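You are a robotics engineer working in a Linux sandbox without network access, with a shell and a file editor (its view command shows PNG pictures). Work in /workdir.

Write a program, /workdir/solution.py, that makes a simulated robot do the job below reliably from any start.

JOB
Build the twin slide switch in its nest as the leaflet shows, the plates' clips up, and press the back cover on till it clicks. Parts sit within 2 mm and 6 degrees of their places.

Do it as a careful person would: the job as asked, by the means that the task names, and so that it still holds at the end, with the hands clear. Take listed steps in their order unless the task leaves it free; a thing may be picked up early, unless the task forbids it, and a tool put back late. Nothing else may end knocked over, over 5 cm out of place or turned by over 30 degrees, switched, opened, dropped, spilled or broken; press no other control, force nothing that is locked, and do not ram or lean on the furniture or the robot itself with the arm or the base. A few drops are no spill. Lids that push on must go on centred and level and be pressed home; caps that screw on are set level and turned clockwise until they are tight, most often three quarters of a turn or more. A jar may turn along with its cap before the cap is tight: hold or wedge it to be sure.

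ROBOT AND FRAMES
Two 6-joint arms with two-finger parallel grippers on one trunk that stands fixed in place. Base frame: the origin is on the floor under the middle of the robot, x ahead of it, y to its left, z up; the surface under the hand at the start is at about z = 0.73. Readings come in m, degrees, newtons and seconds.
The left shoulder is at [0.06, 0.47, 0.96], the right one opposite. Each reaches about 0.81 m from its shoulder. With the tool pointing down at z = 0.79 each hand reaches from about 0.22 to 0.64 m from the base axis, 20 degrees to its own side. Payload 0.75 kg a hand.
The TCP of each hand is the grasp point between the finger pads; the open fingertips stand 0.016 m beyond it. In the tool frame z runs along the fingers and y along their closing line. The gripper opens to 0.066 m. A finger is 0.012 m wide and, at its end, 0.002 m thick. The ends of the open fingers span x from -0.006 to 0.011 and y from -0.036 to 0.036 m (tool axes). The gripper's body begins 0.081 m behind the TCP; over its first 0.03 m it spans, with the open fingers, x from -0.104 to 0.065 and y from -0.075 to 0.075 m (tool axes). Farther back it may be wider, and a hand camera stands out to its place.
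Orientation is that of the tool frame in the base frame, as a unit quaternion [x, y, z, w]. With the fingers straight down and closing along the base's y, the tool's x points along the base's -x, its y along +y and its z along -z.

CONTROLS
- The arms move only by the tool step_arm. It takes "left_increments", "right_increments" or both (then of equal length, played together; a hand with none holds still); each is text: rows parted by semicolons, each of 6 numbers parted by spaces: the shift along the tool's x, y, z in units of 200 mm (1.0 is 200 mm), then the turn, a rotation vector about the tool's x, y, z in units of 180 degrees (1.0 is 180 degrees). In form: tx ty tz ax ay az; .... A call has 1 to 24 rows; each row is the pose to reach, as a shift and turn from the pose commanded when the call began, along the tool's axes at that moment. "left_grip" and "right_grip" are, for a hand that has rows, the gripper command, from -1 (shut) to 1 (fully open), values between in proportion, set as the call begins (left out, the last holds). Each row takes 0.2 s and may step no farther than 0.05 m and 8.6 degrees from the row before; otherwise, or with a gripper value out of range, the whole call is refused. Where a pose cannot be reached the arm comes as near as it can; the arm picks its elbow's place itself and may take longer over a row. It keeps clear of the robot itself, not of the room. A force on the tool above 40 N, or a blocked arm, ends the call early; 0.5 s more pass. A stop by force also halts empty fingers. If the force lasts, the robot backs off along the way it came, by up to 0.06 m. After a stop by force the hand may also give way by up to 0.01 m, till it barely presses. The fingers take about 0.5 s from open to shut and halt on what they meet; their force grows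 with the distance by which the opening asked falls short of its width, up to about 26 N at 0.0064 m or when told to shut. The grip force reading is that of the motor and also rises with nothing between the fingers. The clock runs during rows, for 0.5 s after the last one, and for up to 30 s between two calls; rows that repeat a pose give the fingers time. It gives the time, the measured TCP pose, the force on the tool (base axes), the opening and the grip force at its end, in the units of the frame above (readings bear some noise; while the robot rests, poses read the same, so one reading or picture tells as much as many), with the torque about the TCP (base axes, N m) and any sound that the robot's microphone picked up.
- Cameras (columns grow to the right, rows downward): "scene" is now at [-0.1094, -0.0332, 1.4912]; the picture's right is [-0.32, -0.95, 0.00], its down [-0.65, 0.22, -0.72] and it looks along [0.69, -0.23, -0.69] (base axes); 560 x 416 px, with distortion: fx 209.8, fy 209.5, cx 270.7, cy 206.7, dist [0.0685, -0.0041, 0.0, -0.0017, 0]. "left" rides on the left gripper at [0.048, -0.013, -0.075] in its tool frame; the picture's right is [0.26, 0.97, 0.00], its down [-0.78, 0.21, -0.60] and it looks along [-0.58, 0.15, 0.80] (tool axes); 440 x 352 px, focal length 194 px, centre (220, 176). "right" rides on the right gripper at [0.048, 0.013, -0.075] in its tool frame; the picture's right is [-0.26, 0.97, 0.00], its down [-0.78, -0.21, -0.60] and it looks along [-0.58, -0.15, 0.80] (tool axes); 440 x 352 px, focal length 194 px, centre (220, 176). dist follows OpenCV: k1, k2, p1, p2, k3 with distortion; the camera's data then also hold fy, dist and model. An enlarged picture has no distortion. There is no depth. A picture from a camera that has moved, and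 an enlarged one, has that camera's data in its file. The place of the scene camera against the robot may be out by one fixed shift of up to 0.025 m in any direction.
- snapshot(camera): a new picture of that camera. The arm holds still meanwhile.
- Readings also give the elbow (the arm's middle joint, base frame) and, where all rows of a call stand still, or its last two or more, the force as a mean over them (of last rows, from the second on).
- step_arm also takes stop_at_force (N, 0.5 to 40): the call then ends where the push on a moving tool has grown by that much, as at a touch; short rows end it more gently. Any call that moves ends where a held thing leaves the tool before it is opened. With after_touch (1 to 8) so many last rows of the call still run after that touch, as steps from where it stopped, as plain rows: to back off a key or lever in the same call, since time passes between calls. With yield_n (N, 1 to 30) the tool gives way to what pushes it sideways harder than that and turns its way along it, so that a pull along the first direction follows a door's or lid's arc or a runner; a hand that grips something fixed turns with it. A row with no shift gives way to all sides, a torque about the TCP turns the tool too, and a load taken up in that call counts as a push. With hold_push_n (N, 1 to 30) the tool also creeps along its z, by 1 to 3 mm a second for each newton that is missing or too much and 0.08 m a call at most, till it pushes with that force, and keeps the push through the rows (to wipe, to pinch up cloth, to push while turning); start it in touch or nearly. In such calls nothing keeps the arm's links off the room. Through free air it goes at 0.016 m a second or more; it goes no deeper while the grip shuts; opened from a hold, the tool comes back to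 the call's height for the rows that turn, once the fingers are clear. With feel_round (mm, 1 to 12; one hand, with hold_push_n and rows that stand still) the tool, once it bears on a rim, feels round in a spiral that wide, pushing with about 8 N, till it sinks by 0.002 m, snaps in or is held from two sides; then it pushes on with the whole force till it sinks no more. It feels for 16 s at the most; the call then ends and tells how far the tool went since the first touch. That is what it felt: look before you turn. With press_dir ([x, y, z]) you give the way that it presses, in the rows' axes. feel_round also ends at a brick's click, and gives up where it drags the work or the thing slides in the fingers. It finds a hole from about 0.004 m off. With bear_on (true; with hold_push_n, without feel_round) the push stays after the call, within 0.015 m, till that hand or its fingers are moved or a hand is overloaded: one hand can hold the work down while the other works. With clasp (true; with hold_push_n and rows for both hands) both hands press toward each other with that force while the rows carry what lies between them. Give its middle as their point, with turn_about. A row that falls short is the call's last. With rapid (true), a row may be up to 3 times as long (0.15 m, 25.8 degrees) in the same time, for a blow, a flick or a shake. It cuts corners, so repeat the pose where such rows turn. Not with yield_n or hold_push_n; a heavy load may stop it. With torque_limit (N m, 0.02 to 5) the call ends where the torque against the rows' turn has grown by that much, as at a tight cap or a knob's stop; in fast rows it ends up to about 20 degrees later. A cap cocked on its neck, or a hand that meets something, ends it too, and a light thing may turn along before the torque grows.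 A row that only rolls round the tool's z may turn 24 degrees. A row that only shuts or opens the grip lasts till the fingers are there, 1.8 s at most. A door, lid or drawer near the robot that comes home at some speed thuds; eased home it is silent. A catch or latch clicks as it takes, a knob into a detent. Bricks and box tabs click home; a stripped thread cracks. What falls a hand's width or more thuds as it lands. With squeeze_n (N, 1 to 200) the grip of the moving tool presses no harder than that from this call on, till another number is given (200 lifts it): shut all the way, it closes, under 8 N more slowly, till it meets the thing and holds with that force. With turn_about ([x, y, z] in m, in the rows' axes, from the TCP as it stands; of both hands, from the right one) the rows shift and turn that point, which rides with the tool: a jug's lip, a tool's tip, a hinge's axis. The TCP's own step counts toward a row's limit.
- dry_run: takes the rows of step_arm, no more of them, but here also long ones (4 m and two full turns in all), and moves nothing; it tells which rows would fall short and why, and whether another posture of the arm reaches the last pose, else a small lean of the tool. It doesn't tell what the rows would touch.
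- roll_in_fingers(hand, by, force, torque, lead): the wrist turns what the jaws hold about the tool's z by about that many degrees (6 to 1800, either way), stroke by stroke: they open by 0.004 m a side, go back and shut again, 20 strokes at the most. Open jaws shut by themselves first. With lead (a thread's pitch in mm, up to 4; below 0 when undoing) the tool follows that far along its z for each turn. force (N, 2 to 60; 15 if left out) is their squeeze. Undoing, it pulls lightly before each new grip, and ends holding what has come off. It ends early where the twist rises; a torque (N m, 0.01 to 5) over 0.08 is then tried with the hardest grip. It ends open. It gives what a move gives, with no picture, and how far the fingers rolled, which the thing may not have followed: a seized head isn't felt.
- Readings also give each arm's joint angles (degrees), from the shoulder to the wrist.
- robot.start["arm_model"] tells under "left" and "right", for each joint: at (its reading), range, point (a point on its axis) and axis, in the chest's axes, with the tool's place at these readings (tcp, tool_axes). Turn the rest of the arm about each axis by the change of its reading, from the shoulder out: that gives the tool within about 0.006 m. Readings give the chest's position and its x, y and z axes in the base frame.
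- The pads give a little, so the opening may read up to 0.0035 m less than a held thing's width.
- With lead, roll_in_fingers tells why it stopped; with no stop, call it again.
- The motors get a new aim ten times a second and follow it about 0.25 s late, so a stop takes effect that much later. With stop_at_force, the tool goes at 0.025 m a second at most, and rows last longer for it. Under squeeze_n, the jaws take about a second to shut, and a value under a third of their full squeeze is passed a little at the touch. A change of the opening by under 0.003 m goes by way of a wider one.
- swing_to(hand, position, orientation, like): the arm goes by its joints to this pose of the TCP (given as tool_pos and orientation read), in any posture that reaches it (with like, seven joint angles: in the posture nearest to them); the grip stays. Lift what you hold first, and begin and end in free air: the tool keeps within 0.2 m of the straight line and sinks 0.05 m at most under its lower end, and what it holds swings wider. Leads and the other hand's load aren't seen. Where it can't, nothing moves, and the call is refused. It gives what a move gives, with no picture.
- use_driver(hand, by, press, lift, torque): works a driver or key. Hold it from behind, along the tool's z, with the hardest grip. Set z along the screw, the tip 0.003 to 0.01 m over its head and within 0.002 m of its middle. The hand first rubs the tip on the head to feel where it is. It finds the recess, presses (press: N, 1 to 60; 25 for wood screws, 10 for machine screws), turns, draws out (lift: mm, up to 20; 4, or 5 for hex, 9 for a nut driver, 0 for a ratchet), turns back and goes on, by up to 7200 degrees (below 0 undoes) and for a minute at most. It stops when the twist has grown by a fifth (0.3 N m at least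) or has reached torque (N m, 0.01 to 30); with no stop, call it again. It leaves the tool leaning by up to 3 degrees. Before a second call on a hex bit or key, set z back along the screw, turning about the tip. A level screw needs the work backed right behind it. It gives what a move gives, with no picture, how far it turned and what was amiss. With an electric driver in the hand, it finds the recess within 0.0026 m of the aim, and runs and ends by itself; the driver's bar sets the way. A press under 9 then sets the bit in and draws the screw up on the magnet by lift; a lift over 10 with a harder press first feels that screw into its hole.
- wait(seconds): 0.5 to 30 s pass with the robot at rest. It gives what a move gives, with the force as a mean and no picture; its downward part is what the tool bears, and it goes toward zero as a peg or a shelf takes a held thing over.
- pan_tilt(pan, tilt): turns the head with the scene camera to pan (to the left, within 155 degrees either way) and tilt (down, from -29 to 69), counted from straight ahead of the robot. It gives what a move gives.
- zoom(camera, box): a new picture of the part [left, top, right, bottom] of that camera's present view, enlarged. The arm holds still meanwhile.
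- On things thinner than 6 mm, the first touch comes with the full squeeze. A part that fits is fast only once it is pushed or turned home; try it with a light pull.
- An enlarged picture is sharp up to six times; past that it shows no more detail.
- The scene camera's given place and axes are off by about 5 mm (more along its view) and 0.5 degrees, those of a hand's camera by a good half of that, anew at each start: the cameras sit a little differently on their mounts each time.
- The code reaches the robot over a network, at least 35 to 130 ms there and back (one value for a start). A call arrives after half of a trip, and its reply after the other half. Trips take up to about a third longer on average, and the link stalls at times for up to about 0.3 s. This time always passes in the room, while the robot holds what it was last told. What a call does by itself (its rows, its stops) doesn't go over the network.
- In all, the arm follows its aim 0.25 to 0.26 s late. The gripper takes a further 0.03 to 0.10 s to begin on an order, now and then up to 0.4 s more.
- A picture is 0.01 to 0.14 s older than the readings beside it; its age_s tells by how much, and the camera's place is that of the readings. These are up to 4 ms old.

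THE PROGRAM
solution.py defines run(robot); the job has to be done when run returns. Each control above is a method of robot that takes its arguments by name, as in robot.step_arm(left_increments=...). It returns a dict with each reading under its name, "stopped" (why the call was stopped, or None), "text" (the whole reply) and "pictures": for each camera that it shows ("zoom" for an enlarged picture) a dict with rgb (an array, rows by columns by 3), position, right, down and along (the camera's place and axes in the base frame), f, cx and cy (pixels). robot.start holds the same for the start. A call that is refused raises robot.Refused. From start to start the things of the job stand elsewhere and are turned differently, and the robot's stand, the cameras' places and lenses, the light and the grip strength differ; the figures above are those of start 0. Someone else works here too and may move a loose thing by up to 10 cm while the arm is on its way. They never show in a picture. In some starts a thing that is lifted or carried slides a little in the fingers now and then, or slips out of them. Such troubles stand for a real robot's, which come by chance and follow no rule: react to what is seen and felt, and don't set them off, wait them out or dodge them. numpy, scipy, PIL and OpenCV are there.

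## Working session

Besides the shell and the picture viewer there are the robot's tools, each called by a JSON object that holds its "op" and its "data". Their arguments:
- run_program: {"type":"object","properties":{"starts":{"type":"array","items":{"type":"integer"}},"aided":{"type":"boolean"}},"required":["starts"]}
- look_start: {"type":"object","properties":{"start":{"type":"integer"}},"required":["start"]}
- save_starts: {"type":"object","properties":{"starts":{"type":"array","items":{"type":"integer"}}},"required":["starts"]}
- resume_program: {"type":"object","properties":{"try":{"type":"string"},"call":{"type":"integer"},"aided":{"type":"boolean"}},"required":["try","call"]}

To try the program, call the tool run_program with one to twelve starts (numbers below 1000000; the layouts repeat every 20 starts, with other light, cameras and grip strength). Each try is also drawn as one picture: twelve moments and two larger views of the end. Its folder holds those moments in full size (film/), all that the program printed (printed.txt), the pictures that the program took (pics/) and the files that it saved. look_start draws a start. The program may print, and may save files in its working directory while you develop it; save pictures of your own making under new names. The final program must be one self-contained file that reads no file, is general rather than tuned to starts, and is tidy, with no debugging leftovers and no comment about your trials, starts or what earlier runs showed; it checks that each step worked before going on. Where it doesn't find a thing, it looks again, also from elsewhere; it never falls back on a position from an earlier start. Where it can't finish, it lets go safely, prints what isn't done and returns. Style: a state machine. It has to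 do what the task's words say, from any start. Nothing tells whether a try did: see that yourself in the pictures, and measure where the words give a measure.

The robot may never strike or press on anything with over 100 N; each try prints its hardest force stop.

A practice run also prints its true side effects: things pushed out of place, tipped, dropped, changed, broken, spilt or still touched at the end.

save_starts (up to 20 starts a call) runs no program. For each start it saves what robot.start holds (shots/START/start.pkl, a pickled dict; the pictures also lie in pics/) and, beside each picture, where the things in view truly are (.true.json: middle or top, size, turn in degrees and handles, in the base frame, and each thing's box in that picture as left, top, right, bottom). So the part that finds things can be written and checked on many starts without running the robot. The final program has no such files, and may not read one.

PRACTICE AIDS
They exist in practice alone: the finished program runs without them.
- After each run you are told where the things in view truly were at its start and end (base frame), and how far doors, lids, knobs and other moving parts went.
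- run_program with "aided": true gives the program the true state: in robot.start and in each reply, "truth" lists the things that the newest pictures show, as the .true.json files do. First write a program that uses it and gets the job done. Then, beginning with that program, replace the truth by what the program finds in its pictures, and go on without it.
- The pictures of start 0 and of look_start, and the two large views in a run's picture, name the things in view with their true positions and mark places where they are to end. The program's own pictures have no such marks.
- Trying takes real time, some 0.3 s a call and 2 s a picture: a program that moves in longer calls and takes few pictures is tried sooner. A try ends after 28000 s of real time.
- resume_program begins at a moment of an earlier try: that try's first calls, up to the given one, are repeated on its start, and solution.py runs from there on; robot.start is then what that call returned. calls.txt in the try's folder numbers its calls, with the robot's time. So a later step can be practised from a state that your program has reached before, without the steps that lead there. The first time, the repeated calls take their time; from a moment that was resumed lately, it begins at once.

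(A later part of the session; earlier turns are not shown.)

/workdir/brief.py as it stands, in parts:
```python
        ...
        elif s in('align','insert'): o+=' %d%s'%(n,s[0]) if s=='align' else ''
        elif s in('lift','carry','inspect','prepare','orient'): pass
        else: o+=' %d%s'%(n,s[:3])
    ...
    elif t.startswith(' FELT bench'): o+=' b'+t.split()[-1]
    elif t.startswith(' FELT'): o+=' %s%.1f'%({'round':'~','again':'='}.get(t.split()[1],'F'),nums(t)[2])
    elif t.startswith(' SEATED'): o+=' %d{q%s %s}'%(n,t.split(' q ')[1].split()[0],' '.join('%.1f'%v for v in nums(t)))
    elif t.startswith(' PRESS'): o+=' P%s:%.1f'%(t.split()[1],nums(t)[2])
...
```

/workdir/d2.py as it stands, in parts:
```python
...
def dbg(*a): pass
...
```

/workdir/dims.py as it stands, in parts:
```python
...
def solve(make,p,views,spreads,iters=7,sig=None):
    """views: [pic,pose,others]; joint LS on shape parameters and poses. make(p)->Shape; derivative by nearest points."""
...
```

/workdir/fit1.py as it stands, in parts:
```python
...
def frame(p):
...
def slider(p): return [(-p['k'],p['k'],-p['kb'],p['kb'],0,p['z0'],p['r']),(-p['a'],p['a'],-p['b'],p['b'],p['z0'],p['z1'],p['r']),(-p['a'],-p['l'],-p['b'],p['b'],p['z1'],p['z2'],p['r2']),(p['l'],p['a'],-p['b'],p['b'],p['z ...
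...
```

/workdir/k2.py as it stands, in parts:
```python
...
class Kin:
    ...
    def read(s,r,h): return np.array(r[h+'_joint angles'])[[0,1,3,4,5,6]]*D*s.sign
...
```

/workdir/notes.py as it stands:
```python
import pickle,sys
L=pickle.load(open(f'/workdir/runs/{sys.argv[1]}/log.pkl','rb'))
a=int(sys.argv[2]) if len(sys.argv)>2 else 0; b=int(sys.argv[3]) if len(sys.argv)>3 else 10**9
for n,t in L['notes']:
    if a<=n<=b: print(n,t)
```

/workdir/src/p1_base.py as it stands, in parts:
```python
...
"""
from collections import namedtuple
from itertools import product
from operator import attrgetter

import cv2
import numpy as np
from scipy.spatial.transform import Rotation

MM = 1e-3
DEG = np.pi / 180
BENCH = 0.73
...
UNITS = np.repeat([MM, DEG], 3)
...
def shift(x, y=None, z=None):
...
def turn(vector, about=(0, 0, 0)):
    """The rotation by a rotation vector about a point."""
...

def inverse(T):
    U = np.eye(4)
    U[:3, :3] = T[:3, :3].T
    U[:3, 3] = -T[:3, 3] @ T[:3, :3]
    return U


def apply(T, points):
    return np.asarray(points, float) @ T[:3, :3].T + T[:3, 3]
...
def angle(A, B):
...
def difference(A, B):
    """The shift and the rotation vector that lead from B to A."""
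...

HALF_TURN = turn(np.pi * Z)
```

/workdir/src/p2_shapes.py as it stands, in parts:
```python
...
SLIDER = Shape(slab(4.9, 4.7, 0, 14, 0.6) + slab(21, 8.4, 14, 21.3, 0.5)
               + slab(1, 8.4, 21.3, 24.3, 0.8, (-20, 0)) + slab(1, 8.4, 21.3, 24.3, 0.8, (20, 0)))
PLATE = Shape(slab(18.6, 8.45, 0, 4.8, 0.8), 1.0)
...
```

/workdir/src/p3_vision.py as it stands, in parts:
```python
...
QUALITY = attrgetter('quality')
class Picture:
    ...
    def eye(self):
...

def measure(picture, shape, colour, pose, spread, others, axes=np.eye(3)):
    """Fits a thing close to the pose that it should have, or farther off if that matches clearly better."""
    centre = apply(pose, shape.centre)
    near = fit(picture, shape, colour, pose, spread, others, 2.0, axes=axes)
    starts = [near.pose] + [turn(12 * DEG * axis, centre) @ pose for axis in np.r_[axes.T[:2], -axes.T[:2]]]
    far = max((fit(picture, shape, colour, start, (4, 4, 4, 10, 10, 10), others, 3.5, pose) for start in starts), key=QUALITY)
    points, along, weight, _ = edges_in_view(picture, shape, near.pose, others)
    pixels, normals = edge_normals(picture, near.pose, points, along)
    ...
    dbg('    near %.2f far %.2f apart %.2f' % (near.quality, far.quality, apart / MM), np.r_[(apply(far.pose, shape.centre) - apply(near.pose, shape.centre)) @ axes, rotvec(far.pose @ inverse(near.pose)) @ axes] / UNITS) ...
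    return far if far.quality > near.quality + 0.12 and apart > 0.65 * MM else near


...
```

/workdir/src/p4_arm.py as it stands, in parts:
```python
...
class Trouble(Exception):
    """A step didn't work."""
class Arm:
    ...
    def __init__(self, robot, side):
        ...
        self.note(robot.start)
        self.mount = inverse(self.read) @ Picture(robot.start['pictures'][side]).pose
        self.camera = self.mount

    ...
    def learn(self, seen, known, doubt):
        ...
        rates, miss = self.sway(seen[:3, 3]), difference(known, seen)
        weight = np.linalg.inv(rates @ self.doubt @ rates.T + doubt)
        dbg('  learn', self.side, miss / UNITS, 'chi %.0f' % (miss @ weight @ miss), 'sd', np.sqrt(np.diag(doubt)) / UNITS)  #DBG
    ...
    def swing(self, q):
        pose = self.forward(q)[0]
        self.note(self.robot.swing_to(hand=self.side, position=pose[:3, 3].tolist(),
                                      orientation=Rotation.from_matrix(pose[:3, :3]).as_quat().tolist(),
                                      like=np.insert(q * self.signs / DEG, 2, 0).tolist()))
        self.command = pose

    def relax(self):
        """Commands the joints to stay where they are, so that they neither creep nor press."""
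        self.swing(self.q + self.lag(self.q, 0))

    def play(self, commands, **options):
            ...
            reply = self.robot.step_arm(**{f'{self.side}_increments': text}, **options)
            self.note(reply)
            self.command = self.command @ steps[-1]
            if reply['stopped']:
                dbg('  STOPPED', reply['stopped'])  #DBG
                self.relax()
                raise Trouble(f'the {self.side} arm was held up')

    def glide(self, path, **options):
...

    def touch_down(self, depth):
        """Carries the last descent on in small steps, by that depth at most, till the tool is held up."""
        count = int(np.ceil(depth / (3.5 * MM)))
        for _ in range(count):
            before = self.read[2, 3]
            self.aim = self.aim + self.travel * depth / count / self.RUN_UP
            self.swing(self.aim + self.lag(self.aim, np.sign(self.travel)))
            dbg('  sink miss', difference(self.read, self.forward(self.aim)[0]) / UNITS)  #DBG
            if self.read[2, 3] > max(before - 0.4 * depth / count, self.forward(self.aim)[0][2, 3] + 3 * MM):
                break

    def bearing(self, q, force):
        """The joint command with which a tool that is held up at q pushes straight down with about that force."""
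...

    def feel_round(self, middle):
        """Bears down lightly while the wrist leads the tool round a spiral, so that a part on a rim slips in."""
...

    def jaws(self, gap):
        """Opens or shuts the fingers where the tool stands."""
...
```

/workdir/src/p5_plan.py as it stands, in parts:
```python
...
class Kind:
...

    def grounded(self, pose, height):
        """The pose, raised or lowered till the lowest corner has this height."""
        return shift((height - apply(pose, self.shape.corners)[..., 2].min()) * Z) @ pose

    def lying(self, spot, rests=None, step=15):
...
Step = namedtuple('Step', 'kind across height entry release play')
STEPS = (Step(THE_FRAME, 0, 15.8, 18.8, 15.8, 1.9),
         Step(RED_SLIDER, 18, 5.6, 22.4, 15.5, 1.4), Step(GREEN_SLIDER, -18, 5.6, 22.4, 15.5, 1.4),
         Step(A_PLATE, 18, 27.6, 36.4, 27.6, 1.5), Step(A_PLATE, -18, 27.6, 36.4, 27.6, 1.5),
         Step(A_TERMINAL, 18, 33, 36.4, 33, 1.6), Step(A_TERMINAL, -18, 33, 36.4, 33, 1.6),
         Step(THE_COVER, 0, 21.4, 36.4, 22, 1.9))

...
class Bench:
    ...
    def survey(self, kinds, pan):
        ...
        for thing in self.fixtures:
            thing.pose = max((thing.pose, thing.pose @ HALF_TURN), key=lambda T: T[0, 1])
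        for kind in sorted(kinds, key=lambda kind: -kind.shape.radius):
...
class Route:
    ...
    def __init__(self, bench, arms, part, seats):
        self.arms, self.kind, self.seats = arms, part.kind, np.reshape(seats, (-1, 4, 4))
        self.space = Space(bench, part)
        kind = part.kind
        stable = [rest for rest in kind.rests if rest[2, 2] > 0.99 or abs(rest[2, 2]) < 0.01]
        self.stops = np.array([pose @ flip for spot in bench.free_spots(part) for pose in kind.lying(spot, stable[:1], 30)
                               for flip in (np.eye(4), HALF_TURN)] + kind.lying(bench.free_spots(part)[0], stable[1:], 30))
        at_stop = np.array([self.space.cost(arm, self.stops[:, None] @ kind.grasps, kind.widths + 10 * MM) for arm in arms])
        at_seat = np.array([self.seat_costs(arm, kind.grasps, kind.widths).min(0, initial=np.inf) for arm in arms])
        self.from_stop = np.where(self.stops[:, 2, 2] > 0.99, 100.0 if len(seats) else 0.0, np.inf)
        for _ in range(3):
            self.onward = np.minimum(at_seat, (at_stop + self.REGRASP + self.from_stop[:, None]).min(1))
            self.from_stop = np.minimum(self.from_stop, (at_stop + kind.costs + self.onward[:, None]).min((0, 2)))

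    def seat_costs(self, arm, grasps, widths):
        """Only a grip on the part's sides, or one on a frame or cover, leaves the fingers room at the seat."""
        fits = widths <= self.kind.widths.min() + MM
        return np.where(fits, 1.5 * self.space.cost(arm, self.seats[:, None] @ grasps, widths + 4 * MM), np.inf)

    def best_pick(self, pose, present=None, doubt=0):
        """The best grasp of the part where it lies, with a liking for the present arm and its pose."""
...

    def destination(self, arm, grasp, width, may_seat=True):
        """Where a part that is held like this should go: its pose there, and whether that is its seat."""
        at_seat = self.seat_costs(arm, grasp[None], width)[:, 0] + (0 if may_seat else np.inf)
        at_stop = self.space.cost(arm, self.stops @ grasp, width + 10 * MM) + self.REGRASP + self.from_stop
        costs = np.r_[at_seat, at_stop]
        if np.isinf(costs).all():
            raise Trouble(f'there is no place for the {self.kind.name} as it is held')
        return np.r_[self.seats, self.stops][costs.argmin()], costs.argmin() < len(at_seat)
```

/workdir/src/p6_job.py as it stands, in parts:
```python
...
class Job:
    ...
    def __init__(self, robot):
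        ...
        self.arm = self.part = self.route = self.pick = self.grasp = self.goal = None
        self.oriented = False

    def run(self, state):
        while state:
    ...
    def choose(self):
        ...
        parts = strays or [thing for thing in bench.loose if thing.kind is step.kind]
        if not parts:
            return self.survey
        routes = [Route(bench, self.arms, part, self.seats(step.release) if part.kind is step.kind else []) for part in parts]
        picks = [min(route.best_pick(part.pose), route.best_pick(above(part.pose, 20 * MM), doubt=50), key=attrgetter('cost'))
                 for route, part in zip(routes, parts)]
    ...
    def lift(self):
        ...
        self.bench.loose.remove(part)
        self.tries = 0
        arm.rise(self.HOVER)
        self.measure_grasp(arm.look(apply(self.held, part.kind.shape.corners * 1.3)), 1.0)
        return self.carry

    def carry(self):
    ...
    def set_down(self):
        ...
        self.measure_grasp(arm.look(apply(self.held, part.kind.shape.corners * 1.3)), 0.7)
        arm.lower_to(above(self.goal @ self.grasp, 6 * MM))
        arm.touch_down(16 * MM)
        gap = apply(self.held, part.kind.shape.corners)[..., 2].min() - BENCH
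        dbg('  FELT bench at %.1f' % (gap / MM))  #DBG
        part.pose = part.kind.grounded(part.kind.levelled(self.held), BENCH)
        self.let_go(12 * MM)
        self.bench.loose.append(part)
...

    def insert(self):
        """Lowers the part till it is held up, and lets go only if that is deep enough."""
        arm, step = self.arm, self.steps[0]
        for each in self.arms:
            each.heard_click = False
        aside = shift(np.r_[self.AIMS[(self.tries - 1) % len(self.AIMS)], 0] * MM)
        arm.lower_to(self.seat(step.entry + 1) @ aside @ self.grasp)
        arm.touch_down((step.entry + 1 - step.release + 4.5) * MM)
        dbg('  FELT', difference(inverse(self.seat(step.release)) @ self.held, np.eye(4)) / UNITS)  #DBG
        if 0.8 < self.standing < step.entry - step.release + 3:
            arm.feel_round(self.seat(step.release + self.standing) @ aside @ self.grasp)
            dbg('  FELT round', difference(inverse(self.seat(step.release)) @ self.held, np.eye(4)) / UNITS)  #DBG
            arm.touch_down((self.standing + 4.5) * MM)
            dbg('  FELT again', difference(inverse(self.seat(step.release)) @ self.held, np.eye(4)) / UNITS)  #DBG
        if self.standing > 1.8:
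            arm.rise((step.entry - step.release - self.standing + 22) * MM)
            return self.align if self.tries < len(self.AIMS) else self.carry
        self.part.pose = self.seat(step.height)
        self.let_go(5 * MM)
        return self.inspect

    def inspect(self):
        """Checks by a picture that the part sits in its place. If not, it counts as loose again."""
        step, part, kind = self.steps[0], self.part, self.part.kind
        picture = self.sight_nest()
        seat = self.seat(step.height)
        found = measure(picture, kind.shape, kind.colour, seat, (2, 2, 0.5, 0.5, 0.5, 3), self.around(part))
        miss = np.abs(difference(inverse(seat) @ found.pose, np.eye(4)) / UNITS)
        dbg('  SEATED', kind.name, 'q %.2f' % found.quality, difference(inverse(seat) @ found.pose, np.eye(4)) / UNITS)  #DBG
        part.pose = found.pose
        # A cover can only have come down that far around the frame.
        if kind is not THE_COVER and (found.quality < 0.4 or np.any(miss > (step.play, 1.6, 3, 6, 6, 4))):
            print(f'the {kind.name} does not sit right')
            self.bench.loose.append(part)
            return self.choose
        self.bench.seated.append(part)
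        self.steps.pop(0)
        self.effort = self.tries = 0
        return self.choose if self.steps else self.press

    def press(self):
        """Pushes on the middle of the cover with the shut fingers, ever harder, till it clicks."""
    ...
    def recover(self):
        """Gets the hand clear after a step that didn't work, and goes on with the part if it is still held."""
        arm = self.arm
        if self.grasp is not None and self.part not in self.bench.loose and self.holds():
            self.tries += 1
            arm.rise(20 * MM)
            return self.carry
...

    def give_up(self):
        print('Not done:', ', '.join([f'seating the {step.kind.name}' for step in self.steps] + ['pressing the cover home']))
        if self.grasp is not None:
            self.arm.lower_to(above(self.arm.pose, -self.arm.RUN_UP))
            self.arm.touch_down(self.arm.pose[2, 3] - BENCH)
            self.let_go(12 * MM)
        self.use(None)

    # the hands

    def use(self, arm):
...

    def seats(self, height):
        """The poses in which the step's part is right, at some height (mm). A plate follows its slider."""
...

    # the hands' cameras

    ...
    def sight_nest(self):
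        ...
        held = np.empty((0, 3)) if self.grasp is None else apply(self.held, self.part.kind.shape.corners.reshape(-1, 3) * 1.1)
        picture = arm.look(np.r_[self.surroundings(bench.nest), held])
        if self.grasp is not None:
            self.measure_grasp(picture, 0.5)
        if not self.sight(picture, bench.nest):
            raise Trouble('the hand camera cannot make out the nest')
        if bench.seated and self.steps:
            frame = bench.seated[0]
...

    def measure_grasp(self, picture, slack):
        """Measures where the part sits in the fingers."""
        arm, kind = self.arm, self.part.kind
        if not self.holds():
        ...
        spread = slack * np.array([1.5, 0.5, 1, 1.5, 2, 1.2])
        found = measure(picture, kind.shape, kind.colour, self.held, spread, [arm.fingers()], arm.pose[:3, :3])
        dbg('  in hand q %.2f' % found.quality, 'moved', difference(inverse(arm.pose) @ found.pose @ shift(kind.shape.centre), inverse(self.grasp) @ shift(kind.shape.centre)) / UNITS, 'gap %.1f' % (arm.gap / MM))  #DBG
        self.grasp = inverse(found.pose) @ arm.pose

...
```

```bash
cd /workdir && for s in 9 13 6 14; do python3 notes.py 026_start$s | grep -E "in hand|^[0-9]+ (LIFT|ALIGN|SET_DOWN)|  part " | sed -E 's/ +/ /g; s/pick cost.*//; s/ gap.*//; s/ t=.*//; s/^[0-9]+ //; s/in hand q //; s/moved //; s/\[ /[/' | tr '\n' ' ' | sed 's/part /\n/g' | grep ALIGN | cut -c1-200; done
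```

```text
frame  LIFT 0.72 [-0.13 0.19 0.06 0.04 -0.17 0.17] ALIGN 0.68 [-0.15 0.02 0.08 0.02 -0.23 -0.08] 0.70 [0.09 0.01 0.03 -0.02 0.02 0.04] 
red slider  LIFT 0.80 [0.02 0.19 -0.25 0.11 -0.03 0.04] ALIGN 0.79 [-0.08 0.02 -0.11 -0.02 0.04 0.05] 0.65 [0.25 -0.03 0.01 0.01 -0.06 -0.02] 
green slider  LIFT 0.67 [-0.05 0.3 -0.04 0.18 -0.06 0.76] ALIGN 0.72 [0.09 -0.04 0.07 -0.02 -0.04 -0.06] 0.65 [0.04 -0.06 0.04 -0.02 -0.09 -0.06] 
switch plate  LIFT 0.85 [-0.01 0.28 0.15 -0.14 0.11 0.15] ALIGN 0.73 [0.24 -0.02 -0. 0.02 0.01 -0.01] 0.62 [-0.04 -0.02 -0.02 0.02 0.01 -0.02] 
switch plate  LIFT 0.75 [-0.49 0.16 -0.13 -0.01 -0.02 -0.08] ALIGN 0.48 [-0.02 0.04 -0.05 -0. -0.09 0.06] 0.82 [1.88 0.18 -1.18 -1.41 0.17 -0.81] 
terminal block  LIFT 0.85 [0.39 0.17 0.12 -0.73 -0.06 0.19] ALIGN 0.71 [0.12 -0.05 -0.02 0.02 -0.05 -0.04] 0.64 [-0.12 0.03 0.01 -0. 0.05 0.03] 
terminal block  LIFT 0.86 [0.07 -0.07 -0.2 0.12 0.32 -0. ] ALIGN 0.76 [-0.16 0.03 0.01 -0.01 -0.01 -0.02] 0.83 [-0.02 0.03 -0.01 -0.08 0.02 0.05] 
back cover  LIFT 0.83 [0.04 0.27 0.09 0.36 -0.31 0.03] ALIGN 0.81 [0.15 -0.05 -0.06 -0.01 0.18 0.06] 0.86 [-0.08 0. -0.07 0.04 0.1 -0.02] 
frame  LIFT 0.74 [0.13 0.15 -0.04 -0.23 0.14 -0.13] ALIGN 0.73 [-0.12 0. 0.07 -0. -0.19 -0.1 ] 0.71 [0.04 -0. 0.03 -0.02 0.02 -0.01] 
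red slider  LIFT 0.79 [-0.13 0.35 -0.28 0.14 -0.11 0.26] ALIGN 0.79 [0.04 0.01 -0.04 0.05 0.11 -0.09] 0.74 [0.05 0.01 0.02 0.04 0.09 -0.06] 
green slider  LIFT 0.76 [-0.09 0.16 -0.25 0.08 -0.4 0.2 ] ALIGN 0.86 [-0. -0.01 -0.03 -0.01 0.01 0.04] 0.78 [0.04 0.02 -0.05 0.04 0.06 -0.03] 
switch plate  LIFT 0.80 [-0.14 0.31 -0.26 -0.03 0.09 0.12] ALIGN 0.71 [0.32 -0.02 0. 0.02 0.01 -0.02] 0.67 [-0.03 0.01 -0.04 0. 0.01 0.01] 
switch plate  LIFT 0.70 [0.57 0.29 -0.21 -0.1 -0.07 0.43] ALIGN 0.66 [0.09 -0.11 0.06 0.04 -0.05 -0.12] 0.64 [0.02 -0.05 0.02 0.02 -0.04 -0.09] 
terminal block  LIFT 0.74 [0.07 0.27 -0.33 -0.45 0.34 0.07] ALIGN 0.72 [0.09 -0.05 -0.03 -0.01 0.12 -0.04] 0.65 [-0.02 0.01 -0.04 -0.05 0.05 -0. ] 
terminal block  LIFT 0.78 [0.12 0.31 -0.42 -0.47 0.36 0.07] ALIGN 0.72 [-0.06 0.01 -0.06 -0.04 0.01 -0.02] 0.65 [0.16 0.01 -0.03 -0.12 0.13 0.04] 
back cover  LIFT 0.84 [-0.32 0.14 -0.12 0.31 -0.07 -0.08] ALIGN 0.88 [0.04 -0.05 -0. -0.03 0.05 -0.03] 0.90 [0.04 -0.01 -0.06 0.03 0.1 0.04] 
frame  LIFT 0.71 [-0.03 0.09 -0.38 0.03 -0.29 0. ] ALIGN 0.73 [-0.06 -0. 0.04 -0.01 -0.16 0.01] 0.69 [0.13 0.01 -0.04 0. 0.16 0.04] 
red slider  LIFT 0.78 [-0.37 0.2 -0.36 0.24 -0.44 -0.44] ALIGN 0.65 [-0.01 -0.01 -0.02 0.01 0.04 -0.03] 0.60 [0.08 -0.03 0. -0.01 0.06 -0.04] 
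green slider  LIFT 0.88 [0.11 0.09 0.16 -0.07 -0. 0.07] ALIGN 0.86 [0.02 -0.06 -0.02 -0.07 -0.09 -0.03] 0.84 [-0.01 -0.02 -0.05 0. -0.05 -0.05] 
switch plate  LIFT 0.75 [0.21 0.25 0.24 -0.02 0.44 0.02] ALIGN 0.65 [0.99 -0.09 0.21 0.03 0.07 -0.09] 0.81 [0.14 -0.07 0.01 0.03 -0.07 -0.08] 
switch plate  LIFT 0.73 [0.02 -0.31 0.04 0.02 -0.32 -0.03] ALIGN 0.72 [0.1 0.07 -0.05 -0.04 -0. 0.06] 0.79 [0.04 0.08 -0.11 -0.05 -0.04 0.1 ] 
switch plate  LIFT 0.81 [0.31 0.05 -0.54 -0.23 -0.05 0.5 ] ALIGN 0.85 [0.05 -0.02 -0.1 -0. -0.02 0.02] 0.91 [0.03 -0.03 -0.05 -0. -0. 0.02] 
terminal block  LIFT 0.91 [-0.4 0.05 -0.15 -0.23 -0.63 0.38] ALIGN 0.89 [-0.09 -0. 0.05 -0.02 0.03 0.03] 0.79 [0.08 0.01 -0.05 -0.04 0.01 -0.02] 
terminal block  LIFT 0.86 [0.05 0.06 -0.2 -0.39 -0.57 0.08] ALIGN 0.84 [-0. -0.05 -0.03 0.02 -0.08 -0.01] 0.81 [0.01 0. -0.02 0.01 -0.1 0. ] ALIGN 0.77 [-0.03 0.02 -0.01 0.04 -0.13 -0.03] 0.54 [-0.42 
frame  LIFT 0.70 [1.32 0.37 0.9 0.6 -0.33 -1.62] ALIGN 0.72 [-0.31 0.08 0.23 -0.05 0.06 -0.15] 0.72 [0.02 0.05 0.08 -0.02 -0.03 -0.14] 
red slider  LIFT 0.86 [-0. 0.19 -0.3 -0.05 -0.03 0.05] ALIGN 0.81 [-0.08 -0.04 -0.07 -0.05 0.01 0.04] 0.75 [0.2 -0.07 0.02 -0.04 -0.04 -0.02] 
red slider  LIFT 0.80 [-0.28 -0.04 -0.36 0.06 0.12 0.22] ALIGN 0.75 [-0.04 -0.02 -0.07 0.04 -0. 0. ] 0.77 [0.36 -0.08 -0.05 -0.01 -0.15 -0.06] 
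green slider  LIFT 0.88 [-0.01 0.15 -0.47 0.13 -0.41 -0.2 ] ALIGN 0.84 [0.01 -0.04 -0.07 0. -0.01 -0.06] 0.77 [0.04 -0.05 -0.02 -0.06 -0.06 0.05] 
switch plate  LIFT 0.97 [0.32 0.17 0.21 -0.04 0.01 -0.04] ALIGN 0.83 [0.05 -0.04 -0.06 0.02 0.01 -0.01] 0.83 [-0.03 0.01 -0.08 -0.04 0.01 0.07] 
switch plate  LIFT 0.80 [0.25 0.12 -0.11 -0.54 0.1 0.69] ALIGN 0.86 [0.07 0. -0.04 -0.05 -0. 0.07] 0.91 [0.08 -0.01 0.04 -0.02 0.01 0.02] 
switch plate  LIFT 0.72 [0.03 0.16 -0.21 -0.06 0.03 0.09] ALIGN 0.67 [-0. -0.02 -0.02 -0.03 0.02 0.05] 0.62 [0.01 -0.03 -0. -0.01 0.01 0.02] 
switch plate  LIFT 0.83 [-0.11 0.16 0.01 -0.5 0.07 0.61] ALIGN 0.88 [0.03 -0.01 -0.06 -0.01 -0.01 0.02] 0.83 [0.15 -0.03 0.01 -0.03 0.02 0.05] ALIGN 0.70 [0.11 -0.04 0.08 0. 0.04 -0.02] 0.74 [0.04 -0.
```

```bash
cd /workdir && cp -r src src_v2 && python3 - <<'E'
import re
def sub(f,a,b,n=1):
    s=open(f).read(); assert s.count(a)>=1,(f,a); assert n!=1 or s.count(a)==1,(f,a,s.count(a)); open(f,'w').write(s.replace(a,b))
p1,p3,p4,p5,p6=['src/'+n for n in('p1_base.py','p3_vision.py','p4_arm.py','p5_plan.py','p6_job.py')]
sub(p1,'''def inverse(T):
    U = np.eye(4)
    U[:3, :3] = T[:3, :3].T
    U[:3, 3] = -T[:3, 3] @ T[:3, :3]
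    return U


''','')
sub(p1,'import numpy as np\n','import numpy as np\nfrom numpy.linalg import inv as inverse\n')
sub(p1,'from collections import namedtuple\n','from collections import namedtuple\nfrom contextlib import suppress\n')
sub(p1,'''HALF_TURN = turn(np.pi * Z)''','''HALF_TURN = turn(np.pi * Z)


def facing_away(pose):
    """Of the two poses of a symmetric thing, the one whose y points away from the robot."""
    return max((pose, pose @ HALF_TURN), key=lambda T: T[0, 1])''')
sub(p3,'np.linalg.inv(','inverse('); sub(p4,'np.linalg.inv(','inverse(')
sub(p5,'thing.pose = max((thing.pose, thing.pose @ HALF_TURN), key=lambda T: T[0, 1])','thing.pose = facing_away(thing.pose)')

# measure
sub(p3,'''def measure(picture, shape, colour, pose, spread, others, axes=np.eye(3)):
    """Fits a thing close to the pose that it should have, or farther off if that matches clearly better."""
''','''def measure(picture, shape, colour, pose, spread, others, axes=np.eye(3), wide=(4, 4, 4, 10, 10, 10), least=0.65):
    """Fits a thing close to the pose that it should have, or within the wide spread
    if that matches clearly better and moves its edges by the least distance (mm)."""
''')
sub(p3,'''    starts = [near.pose] + [turn(12 * DEG * axis, centre) @ pose for axis in np.r_[axes.T[:2], -axes.T[:2]]]
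    far = max((fit(picture, shape, colour, start, (4, 4, 4, 10, 10, 10), others, 3.5, pose) for start in starts), key=QUALITY)
''','''    starts = [near.pose, shift(wide[2] * MM * axes[:, 2]) @ pose]
    starts += [turn(side * wide[3 + k] * DEG * axes[:, k], centre) @ pose for k in (0, 1) for side in (-1.2, 1.2)]
    far = max((fit(picture, shape, colour, start, wide, others, 3.5, pose, axes) for start in starts), key=QUALITY)
''')
sub(p3,'apart > 0.65 * MM','apart > least * MM')

# arm
sub(p4,'''        self.note(self.robot.swing_to(hand=self.side, position=pose[:3, 3].tolist(),
                                      orientation=Rotation.from_matrix(pose[:3, :3]).as_quat().tolist(),
                                      like=np.insert(q * self.signs / DEG, 2, 0).tolist()))
        self.command = pose

    def relax(self):
        """Commands the joints to stay where they are, so that they neither creep nor press."""
        self.swing(self.q + self.lag(self.q, 0))
''','''        reply = self.robot.swing_to(hand=self.side, position=pose[:3, 3].tolist(),
                                    orientation=Rotation.from_matrix(pose[:3, :3]).as_quat().tolist(),
                                    like=np.insert(q * self.signs / DEG, 2, 0).tolist())
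        self.command = pose
        self.check(reply)

    def check(self, reply):
        self.note(reply)
        if reply['stopped']:
            dbg('  STOPPED', reply['stopped'])  #DBG
            self.command = self.forward(self.q + self.lag(self.q, 0))[0]
            raise Trouble(f'the {self.side} arm was held up')

    def relax(self):
        """Commands the joints to stay where they are, so that they neither creep nor press."""
        self.swing(self.q + self.lag(self.q, 0))
''')
sub(p4,'''            self.note(reply)
            self.command = self.command @ steps[-1]
            if reply['stopped']:
                dbg('  STOPPED', reply['stopped'])  #DBG
                self.relax()
                raise Trouble(f'the {self.side} arm was held up')
''','''            self.command = self.command @ steps[-1]
            self.check(reply)
''')
s=open(p4).read(); a=s.index('    def touch_down'); b=s.index('    def bearing')
s=s[:a]+'''    def touch_down(self, depth):
        """Carries the last descent on in small steps, till the tool has sunk by that depth or is held up."""
        floor = self.pose[2, 3] - depth
        while self.pose[2, 3] > floor:
            before = self.read[2, 3]
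            self.aim = self.aim + self.travel * 3 * MM / self.RUN_UP
            self.swing(self.aim + self.lag(self.aim, np.sign(self.travel)))
            dbg('  sink miss', difference(self.read, self.forward(self.aim)[0]) / UNITS)  #DBG
            if self.read[2, 3] > max(before - 1.2 * MM, self.forward(self.aim)[0][2, 3] + 6.5 * MM):
                break

'''+s[b:]
a=s.index('    def feel_round'); b=s.index('    def jaws')
s=s[:a]+'''    def rub(self, middle, moves):
        """Bears down lightly while the wrist leads the tool through moves (x, y, twist) about a pose."""
        q = self.joints(middle)[0]
        turns = np.linalg.solve(self.forward(q)[1][[0, 1, 5], 3:], np.transpose(moves)).T
        self.play([self.forward(self.bearing(q, 1.5) + np.r_[0, 0, 0, wrist])[0] for wrist in turns])
        self.aim = self.q

    def feel_round(self, middle, axes):
        """Rubs round a spiral with these two half axes, so that a part on a rim slips in."""
        rows = np.arange(1, 41)
        size, phase = np.interp(rows, (0, 30, 34, 39), (0.4, 1, 1, 0)), rows * np.pi / 4
        self.rub(middle, size[:, None] * np.c_[np.c_[np.cos(phase), np.sin(phase)] @ axes, 0.8 * DEG * np.sin(0.6 * phase)])

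'''+s[b:]
open(p4,'w').write(s)

# plan
sub(p5,'''        stable = [rest for rest in kind.rests if rest[2, 2] > 0.99 or abs(rest[2, 2]) < 0.01]
        self.stops = np.array([pose @ flip for spot in bench.free_spots(part) for pose in kind.lying(spot, stable[:1], 30)
                               for flip in (np.eye(4), HALF_TURN)] + kind.lying(bench.free_spots(part)[0], stable[1:], 30))
''','''        spots = bench.free_spots(part)
        self.stops = np.array([pose @ flip for spot in spots for pose in kind.lying(spot, kind.rests[:1], 30)
                               for flip in (np.eye(4), HALF_TURN)]
                              + [pose @ flip for pose in kind.lying(spots[0], kind.rests[1:], 30) for flip in (np.eye(4), HALF_TURN)])
''')
E
grep -n "stable\|from_stop" src/p5_plan.py; cat t_route.py | head -40
```

```text
301:        self.from_stop = np.where(self.stops[:, 2, 2] > 0.99, 100.0 if len(seats) else 0.0, np.inf)
303:            self.onward = np.minimum(at_seat, (at_stop + self.REGRASP + self.from_stop[:, None]).min(1))
304:            self.from_stop = np.minimum(self.from_stop, (at_stop + kind.costs + self.onward[:, None]).min((0, 2)))
329:        at_stop = self.space.cost(arm, self.stops @ grasp, width + 10 * MM) + self.REGRASP + self.from_stop
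import d2
from fake import *
exec(open('src/devhook.py').read().replace("Picture.__init__ = _pi","")); exec(open('src/devjob.py').read())
d2.show_pick=show_pick
for run in sys.argv[1:]:
    R=Fake(run); J=Job(R); J.bench.survey([s.kind for s in STEPS],0)
    while J.steps:
        t0=time.time(); J.choose(); p=J.pick
        goal,seat=J.route.destination(p.arm,p.grasp,p.width)
        print(J.part.kind.name, show_pose(J.part.pose,J.part.kind), show_pick(p), '->', seat, show_pose(goal,J.part.kind),'lean %.0f'%(np.arccos(-(goal@p.grasp)[2,2])/DEG),'reach %.0f'%(p.arm.joints(goal@p.grasp)[1]/MM),'%.1fs'%(time.time()-t0))
        J.part.pose=goal
        if seat:
            J.goal=goal; J.part.pose=J.seat(J.steps[0].height); J.bench.loose.remove(J.part); J.bench.seated.append(J.part); J.steps.pop(0)
    J.robot=J.bench.robot=None
    for a in J.arms: a.robot=None
    b=_freeze(J); print(len(b)); K=_thaw(b,None); print(K.bench.seated[0].kind is THE_FRAME)
```

```bash
cd /workdir && python3 - <<'E'
def sub(f,a,b,n=1):
    s=open(f).read(); assert s.count(a)>=1,(f,a); assert n!=1 or s.count(a)==1,(f,a,s.count(a)); open(f,'w').write(s.replace(a,b))
p5,p6=['src/'+n for n in('p5_plan.py','p6_job.py')]
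sub(p5,'''        self.arms, self.kind, self.seats = arms, part.kind, np.reshape(seats, (-1, 4, 4))
''','''        self.arms, self.part, self.kind, self.seats = arms, part, part.kind, np.reshape(seats, (-1, 4, 4))
''')
s=open(p5).read(); a=s.index('        kind = part.kind\n        spots'); b=s.index('    def seat_costs')
s=s[:a]+'''        kind, spots = part.kind, bench.free_spots(part)
        poses = sum((kind.lying(spot, kind.rests[:1], 30) for spot in spots), kind.lying(spots[0], kind.rests[1:], 30))
        self.stops = np.array([pose @ flip for pose in poses for flip in (np.eye(4), HALF_TURN)])
        upright = self.stops[:, 2, 2] > 0.99
        self.toll = np.where(upright, self.REGRASP, 2 * self.REGRASP)
        at_stop = np.array([self.space.cost(arm, self.stops[:, None] @ kind.grasps, kind.widths + 10 * MM) for arm in arms])
        at_seat = np.array([self.seat_costs(arm, kind.grasps, kind.widths).min(0, initial=np.inf) for arm in arms])
        self.from_stop = np.where(upright, 100.0 if len(seats) else 0.0, 200.0)
        for _ in range(3):
            self.onward = np.minimum(at_seat, (at_stop + (self.toll + self.from_stop)[:, None]).min(1))
            self.from_stop = np.minimum(self.from_stop, (at_stop + kind.costs + self.onward[:, None]).min((0, 2)))

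'''+s[b:]
a=s.index('    def destination')
s=s[:a]+'''    def destination(self, arm, grasp, width, may_seat=True):
        """Where a part that is held like this should go, if need be back to where it lay:
        its pose there, and whether that is its seat."""
        at_seat = self.seat_costs(arm, grasp[None], width)[:, 0] + (0 if may_seat else np.inf)
        at_stop = self.space.cost(arm, self.stops @ grasp, width + 10 * MM) + self.toll + self.from_stop
        best = np.r_[at_seat, at_stop, 1000].argmin()
        return np.r_[self.seats, self.stops, [self.part.pose]][best], best < len(at_seat)
'''
open(p5,'w').write(s)
sub(p5,'''Step(RED_SLIDER, 18, 5.6, 22.4, 15.5, 1.4), Step(GREEN_SLIDER, -18, 5.6, 22.4, 15.5, 1.4),
         Step(A_PLATE, 18, 27.6, 36.4, 27.6, 1.5), Step(A_PLATE, -18, 27.6, 36.4, 27.6, 1.5),
         Step(A_TERMINAL, 18, 33, 36.4, 33, 1.6), Step(A_TERMINAL, -18, 33, 36.4, 33, 1.6),
         Step(THE_COVER, 0, 21.4, 36.4, 22, 1.9))''','''Step(RED_SLIDER, 18, 5.6, 22.4, 15.5, 4), Step(GREEN_SLIDER, -18, 5.6, 22.4, 15.5, 4),
         Step(A_PLATE, 18, 27.6, 36.4, 27.6, 1.5), Step(A_PLATE, -18, 27.6, 36.4, 27.6, 1.5),
         Step(A_TERMINAL, 18, 33, 36.4, 33, 2), Step(A_TERMINAL, -18, 33, 36.4, 33, 2),
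         Step(THE_COVER, 0, 21.4, 36.4, 22, 2))''')
sub(p5,'Step(THE_FRAME, 0, 15.8, 18.8, 15.8, 1.9)','Step(THE_FRAME, 0, 15.8, 18.8, 15.8, 2)')
sub(p5,'''    def grounded(self, pose, height):
        """The pose, raised or lowered till the lowest corner has this height."""
        return shift((height - apply(pose, self.shape.corners)[..., 2].min()) * Z) @ pose
''','''    def bottom(self, pose):
        return apply(pose, self.shape.corners)[..., 2].min()

    def grounded(self, pose, height):
        """The pose, raised or lowered till the lowest corner has this height."""
        return above(pose, height - self.bottom(pose))
''')

# ---- job
sub(p6,'''        self.oriented = False

''','''        self.oriented, self.slider_offset = False, 0.0

''')
sub(p6,'''        if not parts:
            return self.survey
''','''        if not parts:
            return self.survey
        self.slider_offset = apply(inverse(self.base), bench.seated[-2].centre)[0] if step.kind is A_PLATE else 0.0
''')
sub(p6,'''        self.tries = 0
        arm.rise(self.HOVER)
''','''        self.tries = 0
        if part.kind is self.steps[0].kind is A_PLATE and self.sits(part.pose, 5):
            return self.centre
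        arm.rise(self.HOVER)
''')
sub(p6,'''        arm.lower_to(above(self.goal @ self.grasp, 6 * MM))
        arm.touch_down(16 * MM)
        gap = apply(self.held, part.kind.shape.corners)[..., 2].min() - BENCH
        dbg('  FELT bench at %.1f' % (gap / MM))  #DBG
        part.pose = part.kind.grounded(part.kind.levelled(self.held), BENCH)
''','''        arm.lower_to(above(self.goal @ self.grasp, 3 * MM))
        ground = part.kind.bottom(self.goal)
        arm.touch_down(part.kind.bottom(self.held) - ground)
        dbg('  FELT bench at %.1f' % ((part.kind.bottom(self.held) - ground) / MM))  #DBG
        part.pose = part.kind.grounded(part.kind.levelled(self.held), ground)
''')
s=open(p6).read(); a=s.index('    def insert'); b=s.index('    def press')
s=s[:a]+'''    def insert(self):
        """Lowers the part, feels for the way in if it lands on a rim, and lets go only if it has gone deep enough."""
        arm, step = self.arm, self.steps[0]
        for each in self.arms:
            each.heard_click = False
        aside = shift(np.r_[self.AIMS[(self.tries - 1) % len(self.AIMS)], 0] * MM)
        arm.lower_to(self.seat(step.entry - 0.5) @ aside @ self.grasp)
        self.sink()
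        if 1.3 < self.standing < step.entry - step.release + 3:
            self.feel(aside, 3, 3)
        if step.kind is A_PLATE and 1.3 < self.standing < 5:
            # On a lip, the plate drags its slider along, and drops in only once that is at its stop.
            self.slider_offset = 0.0
            self.feel(aside, 7.5, 0.7)
        if self.standing > 1.8:
            arm.rise((step.entry - step.release - self.standing + 22) * MM)
            return self.align if self.tries < len(self.AIMS) else self.carry
        return self.centre if step.kind is A_PLATE else self.release

    def centre(self):
        """Moves a plate, and its slider with it, to the middle of the channel."""
        self.slider_offset = 0.0
        seat, start, lead = self.seat(self.steps[0].height), self.arm.pose, 0
        for _ in range(6):
            off = apply(inverse(seat), self.held[:3, 3])[0]
            dbg('  CENTRE %.1f at %.1f' % (off / MM, self.standing))  #DBG
            if abs(off) < 0.5 * MM:
                break
            lead -= 0.8 * off
            self.arm.rub(start, [np.r_[lead * seat[:2, 0], 0]] * 2)
        return self.release

    def release(self):
        self.part.pose = self.seat(self.steps[0].height)
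        self.let_go(5 * MM)
        return self.inspect

    def inspect(self):
        """Checks by a picture that the part sits in its place. If not, it counts as loose again."""
        step, part, kind = self.steps[0], self.part, self.part.kind
        picture = self.sight_nest()
        found = measure(picture, kind.shape, kind.colour, self.seat(step.height), (2, 2, 0.5, 0.5, 0.5, 3), self.around(part))
        dbg('  SEATED', kind.name, 'q %.2f' % found.quality, difference(inverse(self.seat(step.height)) @ found.pose, np.eye(4)) / UNITS)  #DBG
        part.pose = found.pose
        # A cover can only have come down that far around the frame.
        if kind is not THE_COVER and (found.quality < 0.4 or not self.sits(found.pose, step.play)):
            print(f'the {kind.name} does not sit right')
            self.bench.loose.append(part)
            return self.choose
        if kind is THE_FRAME:
            part.pose = facing_away(part.pose)
        self.bench.seated.append(part)
        self.steps.pop(0)
        self.effort = self.tries = 0
        return self.choose if self.steps else self.press

'''+s[b:]
a=s.index('    def give_up'); b=s.index('    # the hands\n')
s=s[:a]+'''    def give_up(self):
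        print('Not done:', ', '.join([f'seating the {step.kind.name}' for step in self.steps] + ['pressing the cover home']))
        if self.grasp is not None:
            with suppress(Trouble, self.robot.Refused):
                self.arm.rise(self.bench.ground(*self.held[:2, 3]) - self.part.kind.bottom(self.held))
            self.let_go(12 * MM)
        self.use(None)

'''+s[b:]
a=s.index('    def seats'); b=s.index("    # the hands' cameras")
s=s[:a]+'''    def sink(self):
        step = self.steps[0]
        self.arm.touch_down((self.standing - max(step.height + 0.7 - step.release, -3)) * MM)
        dbg('  FELT', difference(inverse(self.seat(step.release)) @ self.held, np.eye(4)) / UNITS)  #DBG

    def feel(self, aside, along, across):
        """Feels round the seat, that far along the channels and across them (mm), and sinks on."""
        middle = self.seat(self.steps[0].release + self.standing) @ aside
        self.arm.feel_round(middle @ self.grasp, (middle[:2, :2] * (along, across)).T * MM)
        dbg('  FELT', 'round' if along < 5 else 'sweep', difference(inverse(self.seat(self.steps[0].release)) @ self.held, np.eye(4)) / UNITS)  #DBG
        self.sink()

    # the seats

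    @property
    def base(self):
        """The nest's pose; once the frame is in, the pose that the nest would have if the frame lay true in it."""
        seated = self.bench.seated
        return above(seated[0].pose, -STEPS[0].height * MM) if seated else self.bench.nest.pose

    def seats(self, height):
        """The poses in which the step's part is right, at some height (mm). A plate follows its slider."""
        step, base = self.steps[0], self.base
        free_to_slide = step.kind.shape in (SLIDER, PLATE)
        along = self.slider_offset or free_to_slide * apply(inverse(base), self.bench.nest.centre)[0] / 2
        seat = base @ shift(along, step.across * MM, height * MM)
        return [seat] if step.kind is A_PLATE else [seat, seat @ HALF_TURN]

    def seat(self, height):
        return min(self.seats(height), key=lambda pose: angle(pose, self.goal))

    def sits(self, pose, play):
        miss = difference(inverse(self.seat(self.steps[0].height)) @ pose, np.eye(4)) / UNITS
        return np.all(np.abs(miss) < (play, 1.8, 3, 6, 6, 4))

'''+s[b:]
open(p6,'w').write(s)
sub(p6,'''        picture = arm.look(np.r_[self.surroundings(bench.nest), held])
        if self.grasp is not None:
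            self.measure_grasp(picture, 0.5)
        if not self.sight(picture, bench.nest):
            raise Trouble('the hand camera cannot make out the nest')
''','''        for _ in range(3):
            picture = arm.look(np.r_[self.surroundings(bench.nest), held])
            if self.grasp is not None:
                self.measure_grasp(picture, 0.25, 1.0)
            if self.sight(picture, bench.nest):
                break
            arm.rise(12 * MM)
        else:
            raise Trouble('the hand camera cannot make out the nest')
''')
sub(p6,'''    def measure_grasp(self, picture, slack):
        """Measures where the part sits in the fingers."""
''','''    def measure_grasp(self, picture, slack, least=0.65):
        """Measures where the part sits in the fingers, between whose pads it may have slid."""
''')
sub(p6,'''        found = measure(picture, kind.shape, kind.colour, self.held, spread, [arm.fingers()], arm.pose[:3, :3])
''','''        found = measure(picture, kind.shape, kind.colour, self.held, spread, [arm.fingers()],
                        arm.pose[:3, :3], (4, 0.7, 4, 2, 10, 2), least)
''')
sub('brief.py',"""{'round':'~','again':'='}""","""{'round':'~','again':'=','sweep':'~~'}""")
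sub('brief.py',"""    elif t.startswith(' SEATED')""","""    elif t.startswith(' CENTRE'): o+=' c'+t.split()[1]
    elif t.startswith(' SEATED')""")
sub('brief.py',"s in('lift','carry',","s in('lift','release','centre','carry',")
E
./build.sh dev; cat fake.py | head -30
```

```text
 1611 10744 85983 solution.py
from d2 import *
class Fake:
    """Serves a run's first survey pictures by nearest box."""
    def __init__(s,run):
        s.L=pickle.load(open(f'/workdir/runs/{run}/log.pkl','rb')); C=s.L['calls']
        s.start=dict(C[0][2],pictures={c:raw(f'/workdir/runs/{run}/pics/000_{c}.png') for c in('left','right','scene')})
        first=[n for n,c in enumerate(C) if c[0]=='snapshot'][0]; last=next((n for n,c in enumerate(C) if n>first and c[0]!='zoom'),len(C))
        s.z=[(np.array(C[n][1]['box']),f) for f,n in zip(zooms(run),[n for n,c in enumerate(C) if c[0]=='zoom']) if first<n<last]
        s.snap=sorted(glob.glob(f'/workdir/runs/{run}/pics/*scene.png'))[1]
    def pan_tilt(s,**k): pass
    def snapshot(s,**k): return {'pictures':{'scene':raw(s.snap)}}
    def zoom(s,camera,box): return {'pictures':{'zoom':raw(min(s.z,key=lambda z:norm(z[0]-box))[1])}}
```

```bash
cd /workdir && python3 - <<'E'
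def sub(f,a,b,n=1):
    s=open(f).read(); assert s.count(a)==1,(f,a,s.count(a)); open(f,'w').write(s.replace(a,b))
sub('src/p4_arm.py','''            self.command = self.forward(self.q + self.lag(self.q, 0))[0]
''','')
sub('src/p6_job.py','''        arm = self.arm
        if self.grasp is not None and self.part not in''','''        arm = self.arm
        for each in self.arms:
            each.relax()
        if self.grasp is not None and self.part not in''')
E
./build.sh dev; export OMP_NUM_THREADS=1 OPENBLAS_NUM_THREADS=1; python3 t_route.py 026_start1 2>&1 | cut -c1-230
```

```text
 1612 10743 85966 solution.py
frame [352.7 130.3 740.3] yaw 150 tilt 0 cost 0.0 left lean 0 (on part 0) width 54 open 66 q [-50.  38.  95.   0.  46.  70.] -> True [502.3 120.  756.1] yaw 90 tilt 0 lean 0 reach 562 0.1s
red slider [578.1  60.5 742.5] yaw -37 tilt 40 cost 17.6 left lean 31 (on part 70) width 17 open 29 q [-41.  60.  55.  15.  36. 164.] -> False [330.    0.  742.5] yaw -150 tilt 40 lean 30 reach 552 0.4s
red slider [330.    0.  742.5] yaw -150 tilt 40 cost 1.3 left lean 15 (on part 25) width 17 open 29 q [ -66.   54.   63.   16.   66. -103.] -> True [484.3 119.9 757.7] yaw -90 tilt 0 lean 25 reach 496 0.4s
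green slider [567.3 124.7 742.2] yaw 115 tilt 0 cost 0.8 left lean 20 (on part 20) width 17 open 29 q [ -30.   55.   61.  -15.   48. -137.] -> True [520.3 120.1 757.7] yaw 90 tilt 0 lean 20 reach 536 0.4s
switch plate [515.2 -13.8 751.2] yaw -90 tilt 39 cost 6.2 right lean 34 (on part 5) width 37 open 49 q [  54.   62.   53.  -36.   50. -106.] -> False [330.    0.  732.4] yaw 180 tilt 0 lean 5 reach 529 0.5s
switch plate [330.    0.  732.4] yaw 180 tilt 0 cost 0.2 left lean 5 (on part 5) width 17 open 29 q [-62.  53.  67.   5.  58. -64.] -> True [484.3 119.9 760. ] yaw 90 tilt 0 lean 5 reach 540 0.5s
switch plate [489.2  -9.1 738.4] yaw -90 tilt 0 cost 6.4 right lean 25 (on part 25) width 37 open 49 q [  54.   62.   51.  -25.   55. -114.] -> False [330.    0.  732.4] yaw 0 tilt 0 lean 25 reach 464 0.2s
switch plate [330.    0.  732.4] yaw 0 tilt 0 cost 0.3 left lean 5 (on part 5) width 17 open 29 q [-59.  56.  61.  -5.  66. 123.] -> True [520.3 120.1 760. ] yaw 90 tilt 0 lean 5 reach 569 0.2s
terminal block [409.9  49.1 739. ] yaw 170 tilt 0 cost 0.0 left lean 0 (on part 0) width 17 open 29 q [-51.  55.  63.   0.  62. 140.] -> True [484.3 119.9 772. ] yaw -90 tilt 0 lean 0 reach 552 0.4s
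terminal block [ 416.9 -146.7  739. ] yaw 132 tilt 0 cost 4.1 right lean 0 (on part 0) width 17 open 29 q [ 43.  43.  86.  -0.  51. -89.] -> False [330.   0. 739.] yaw 0 tilt 0 lean 0 reach 544 0.2s
terminal block [330.   0. 739.] yaw 0 tilt 0 cost 0.1 left lean 5 (on part 5) width 17 open 29 q [-58.  56.  59.  -5.  67. -56.] -> True [520.3 120.1 772. ] yaw 90 tilt 0 lean 5 reach 565 0.2s
back cover [ 540.6 -156.2  742.5] yaw 57 tilt 0 cost 5.1 right lean 5 (on part 5) width 59 open 66 q [35. 59. 52. -5. 67. 69.] -> False [330.    0.  742.5] yaw -90 tilt 0 lean 5 reach 550 0.1s
back cover [330.    0.  742.5] yaw -90 tilt 0 cost 0.9 left lean 5 (on part 5) width 59 open 66 q [-62.  51.  67.   5.  59. -64.] -> True [502.3 120.  764.5] yaw -90 tilt 0 lean 5 reach 552 0.1s
53201
True
```

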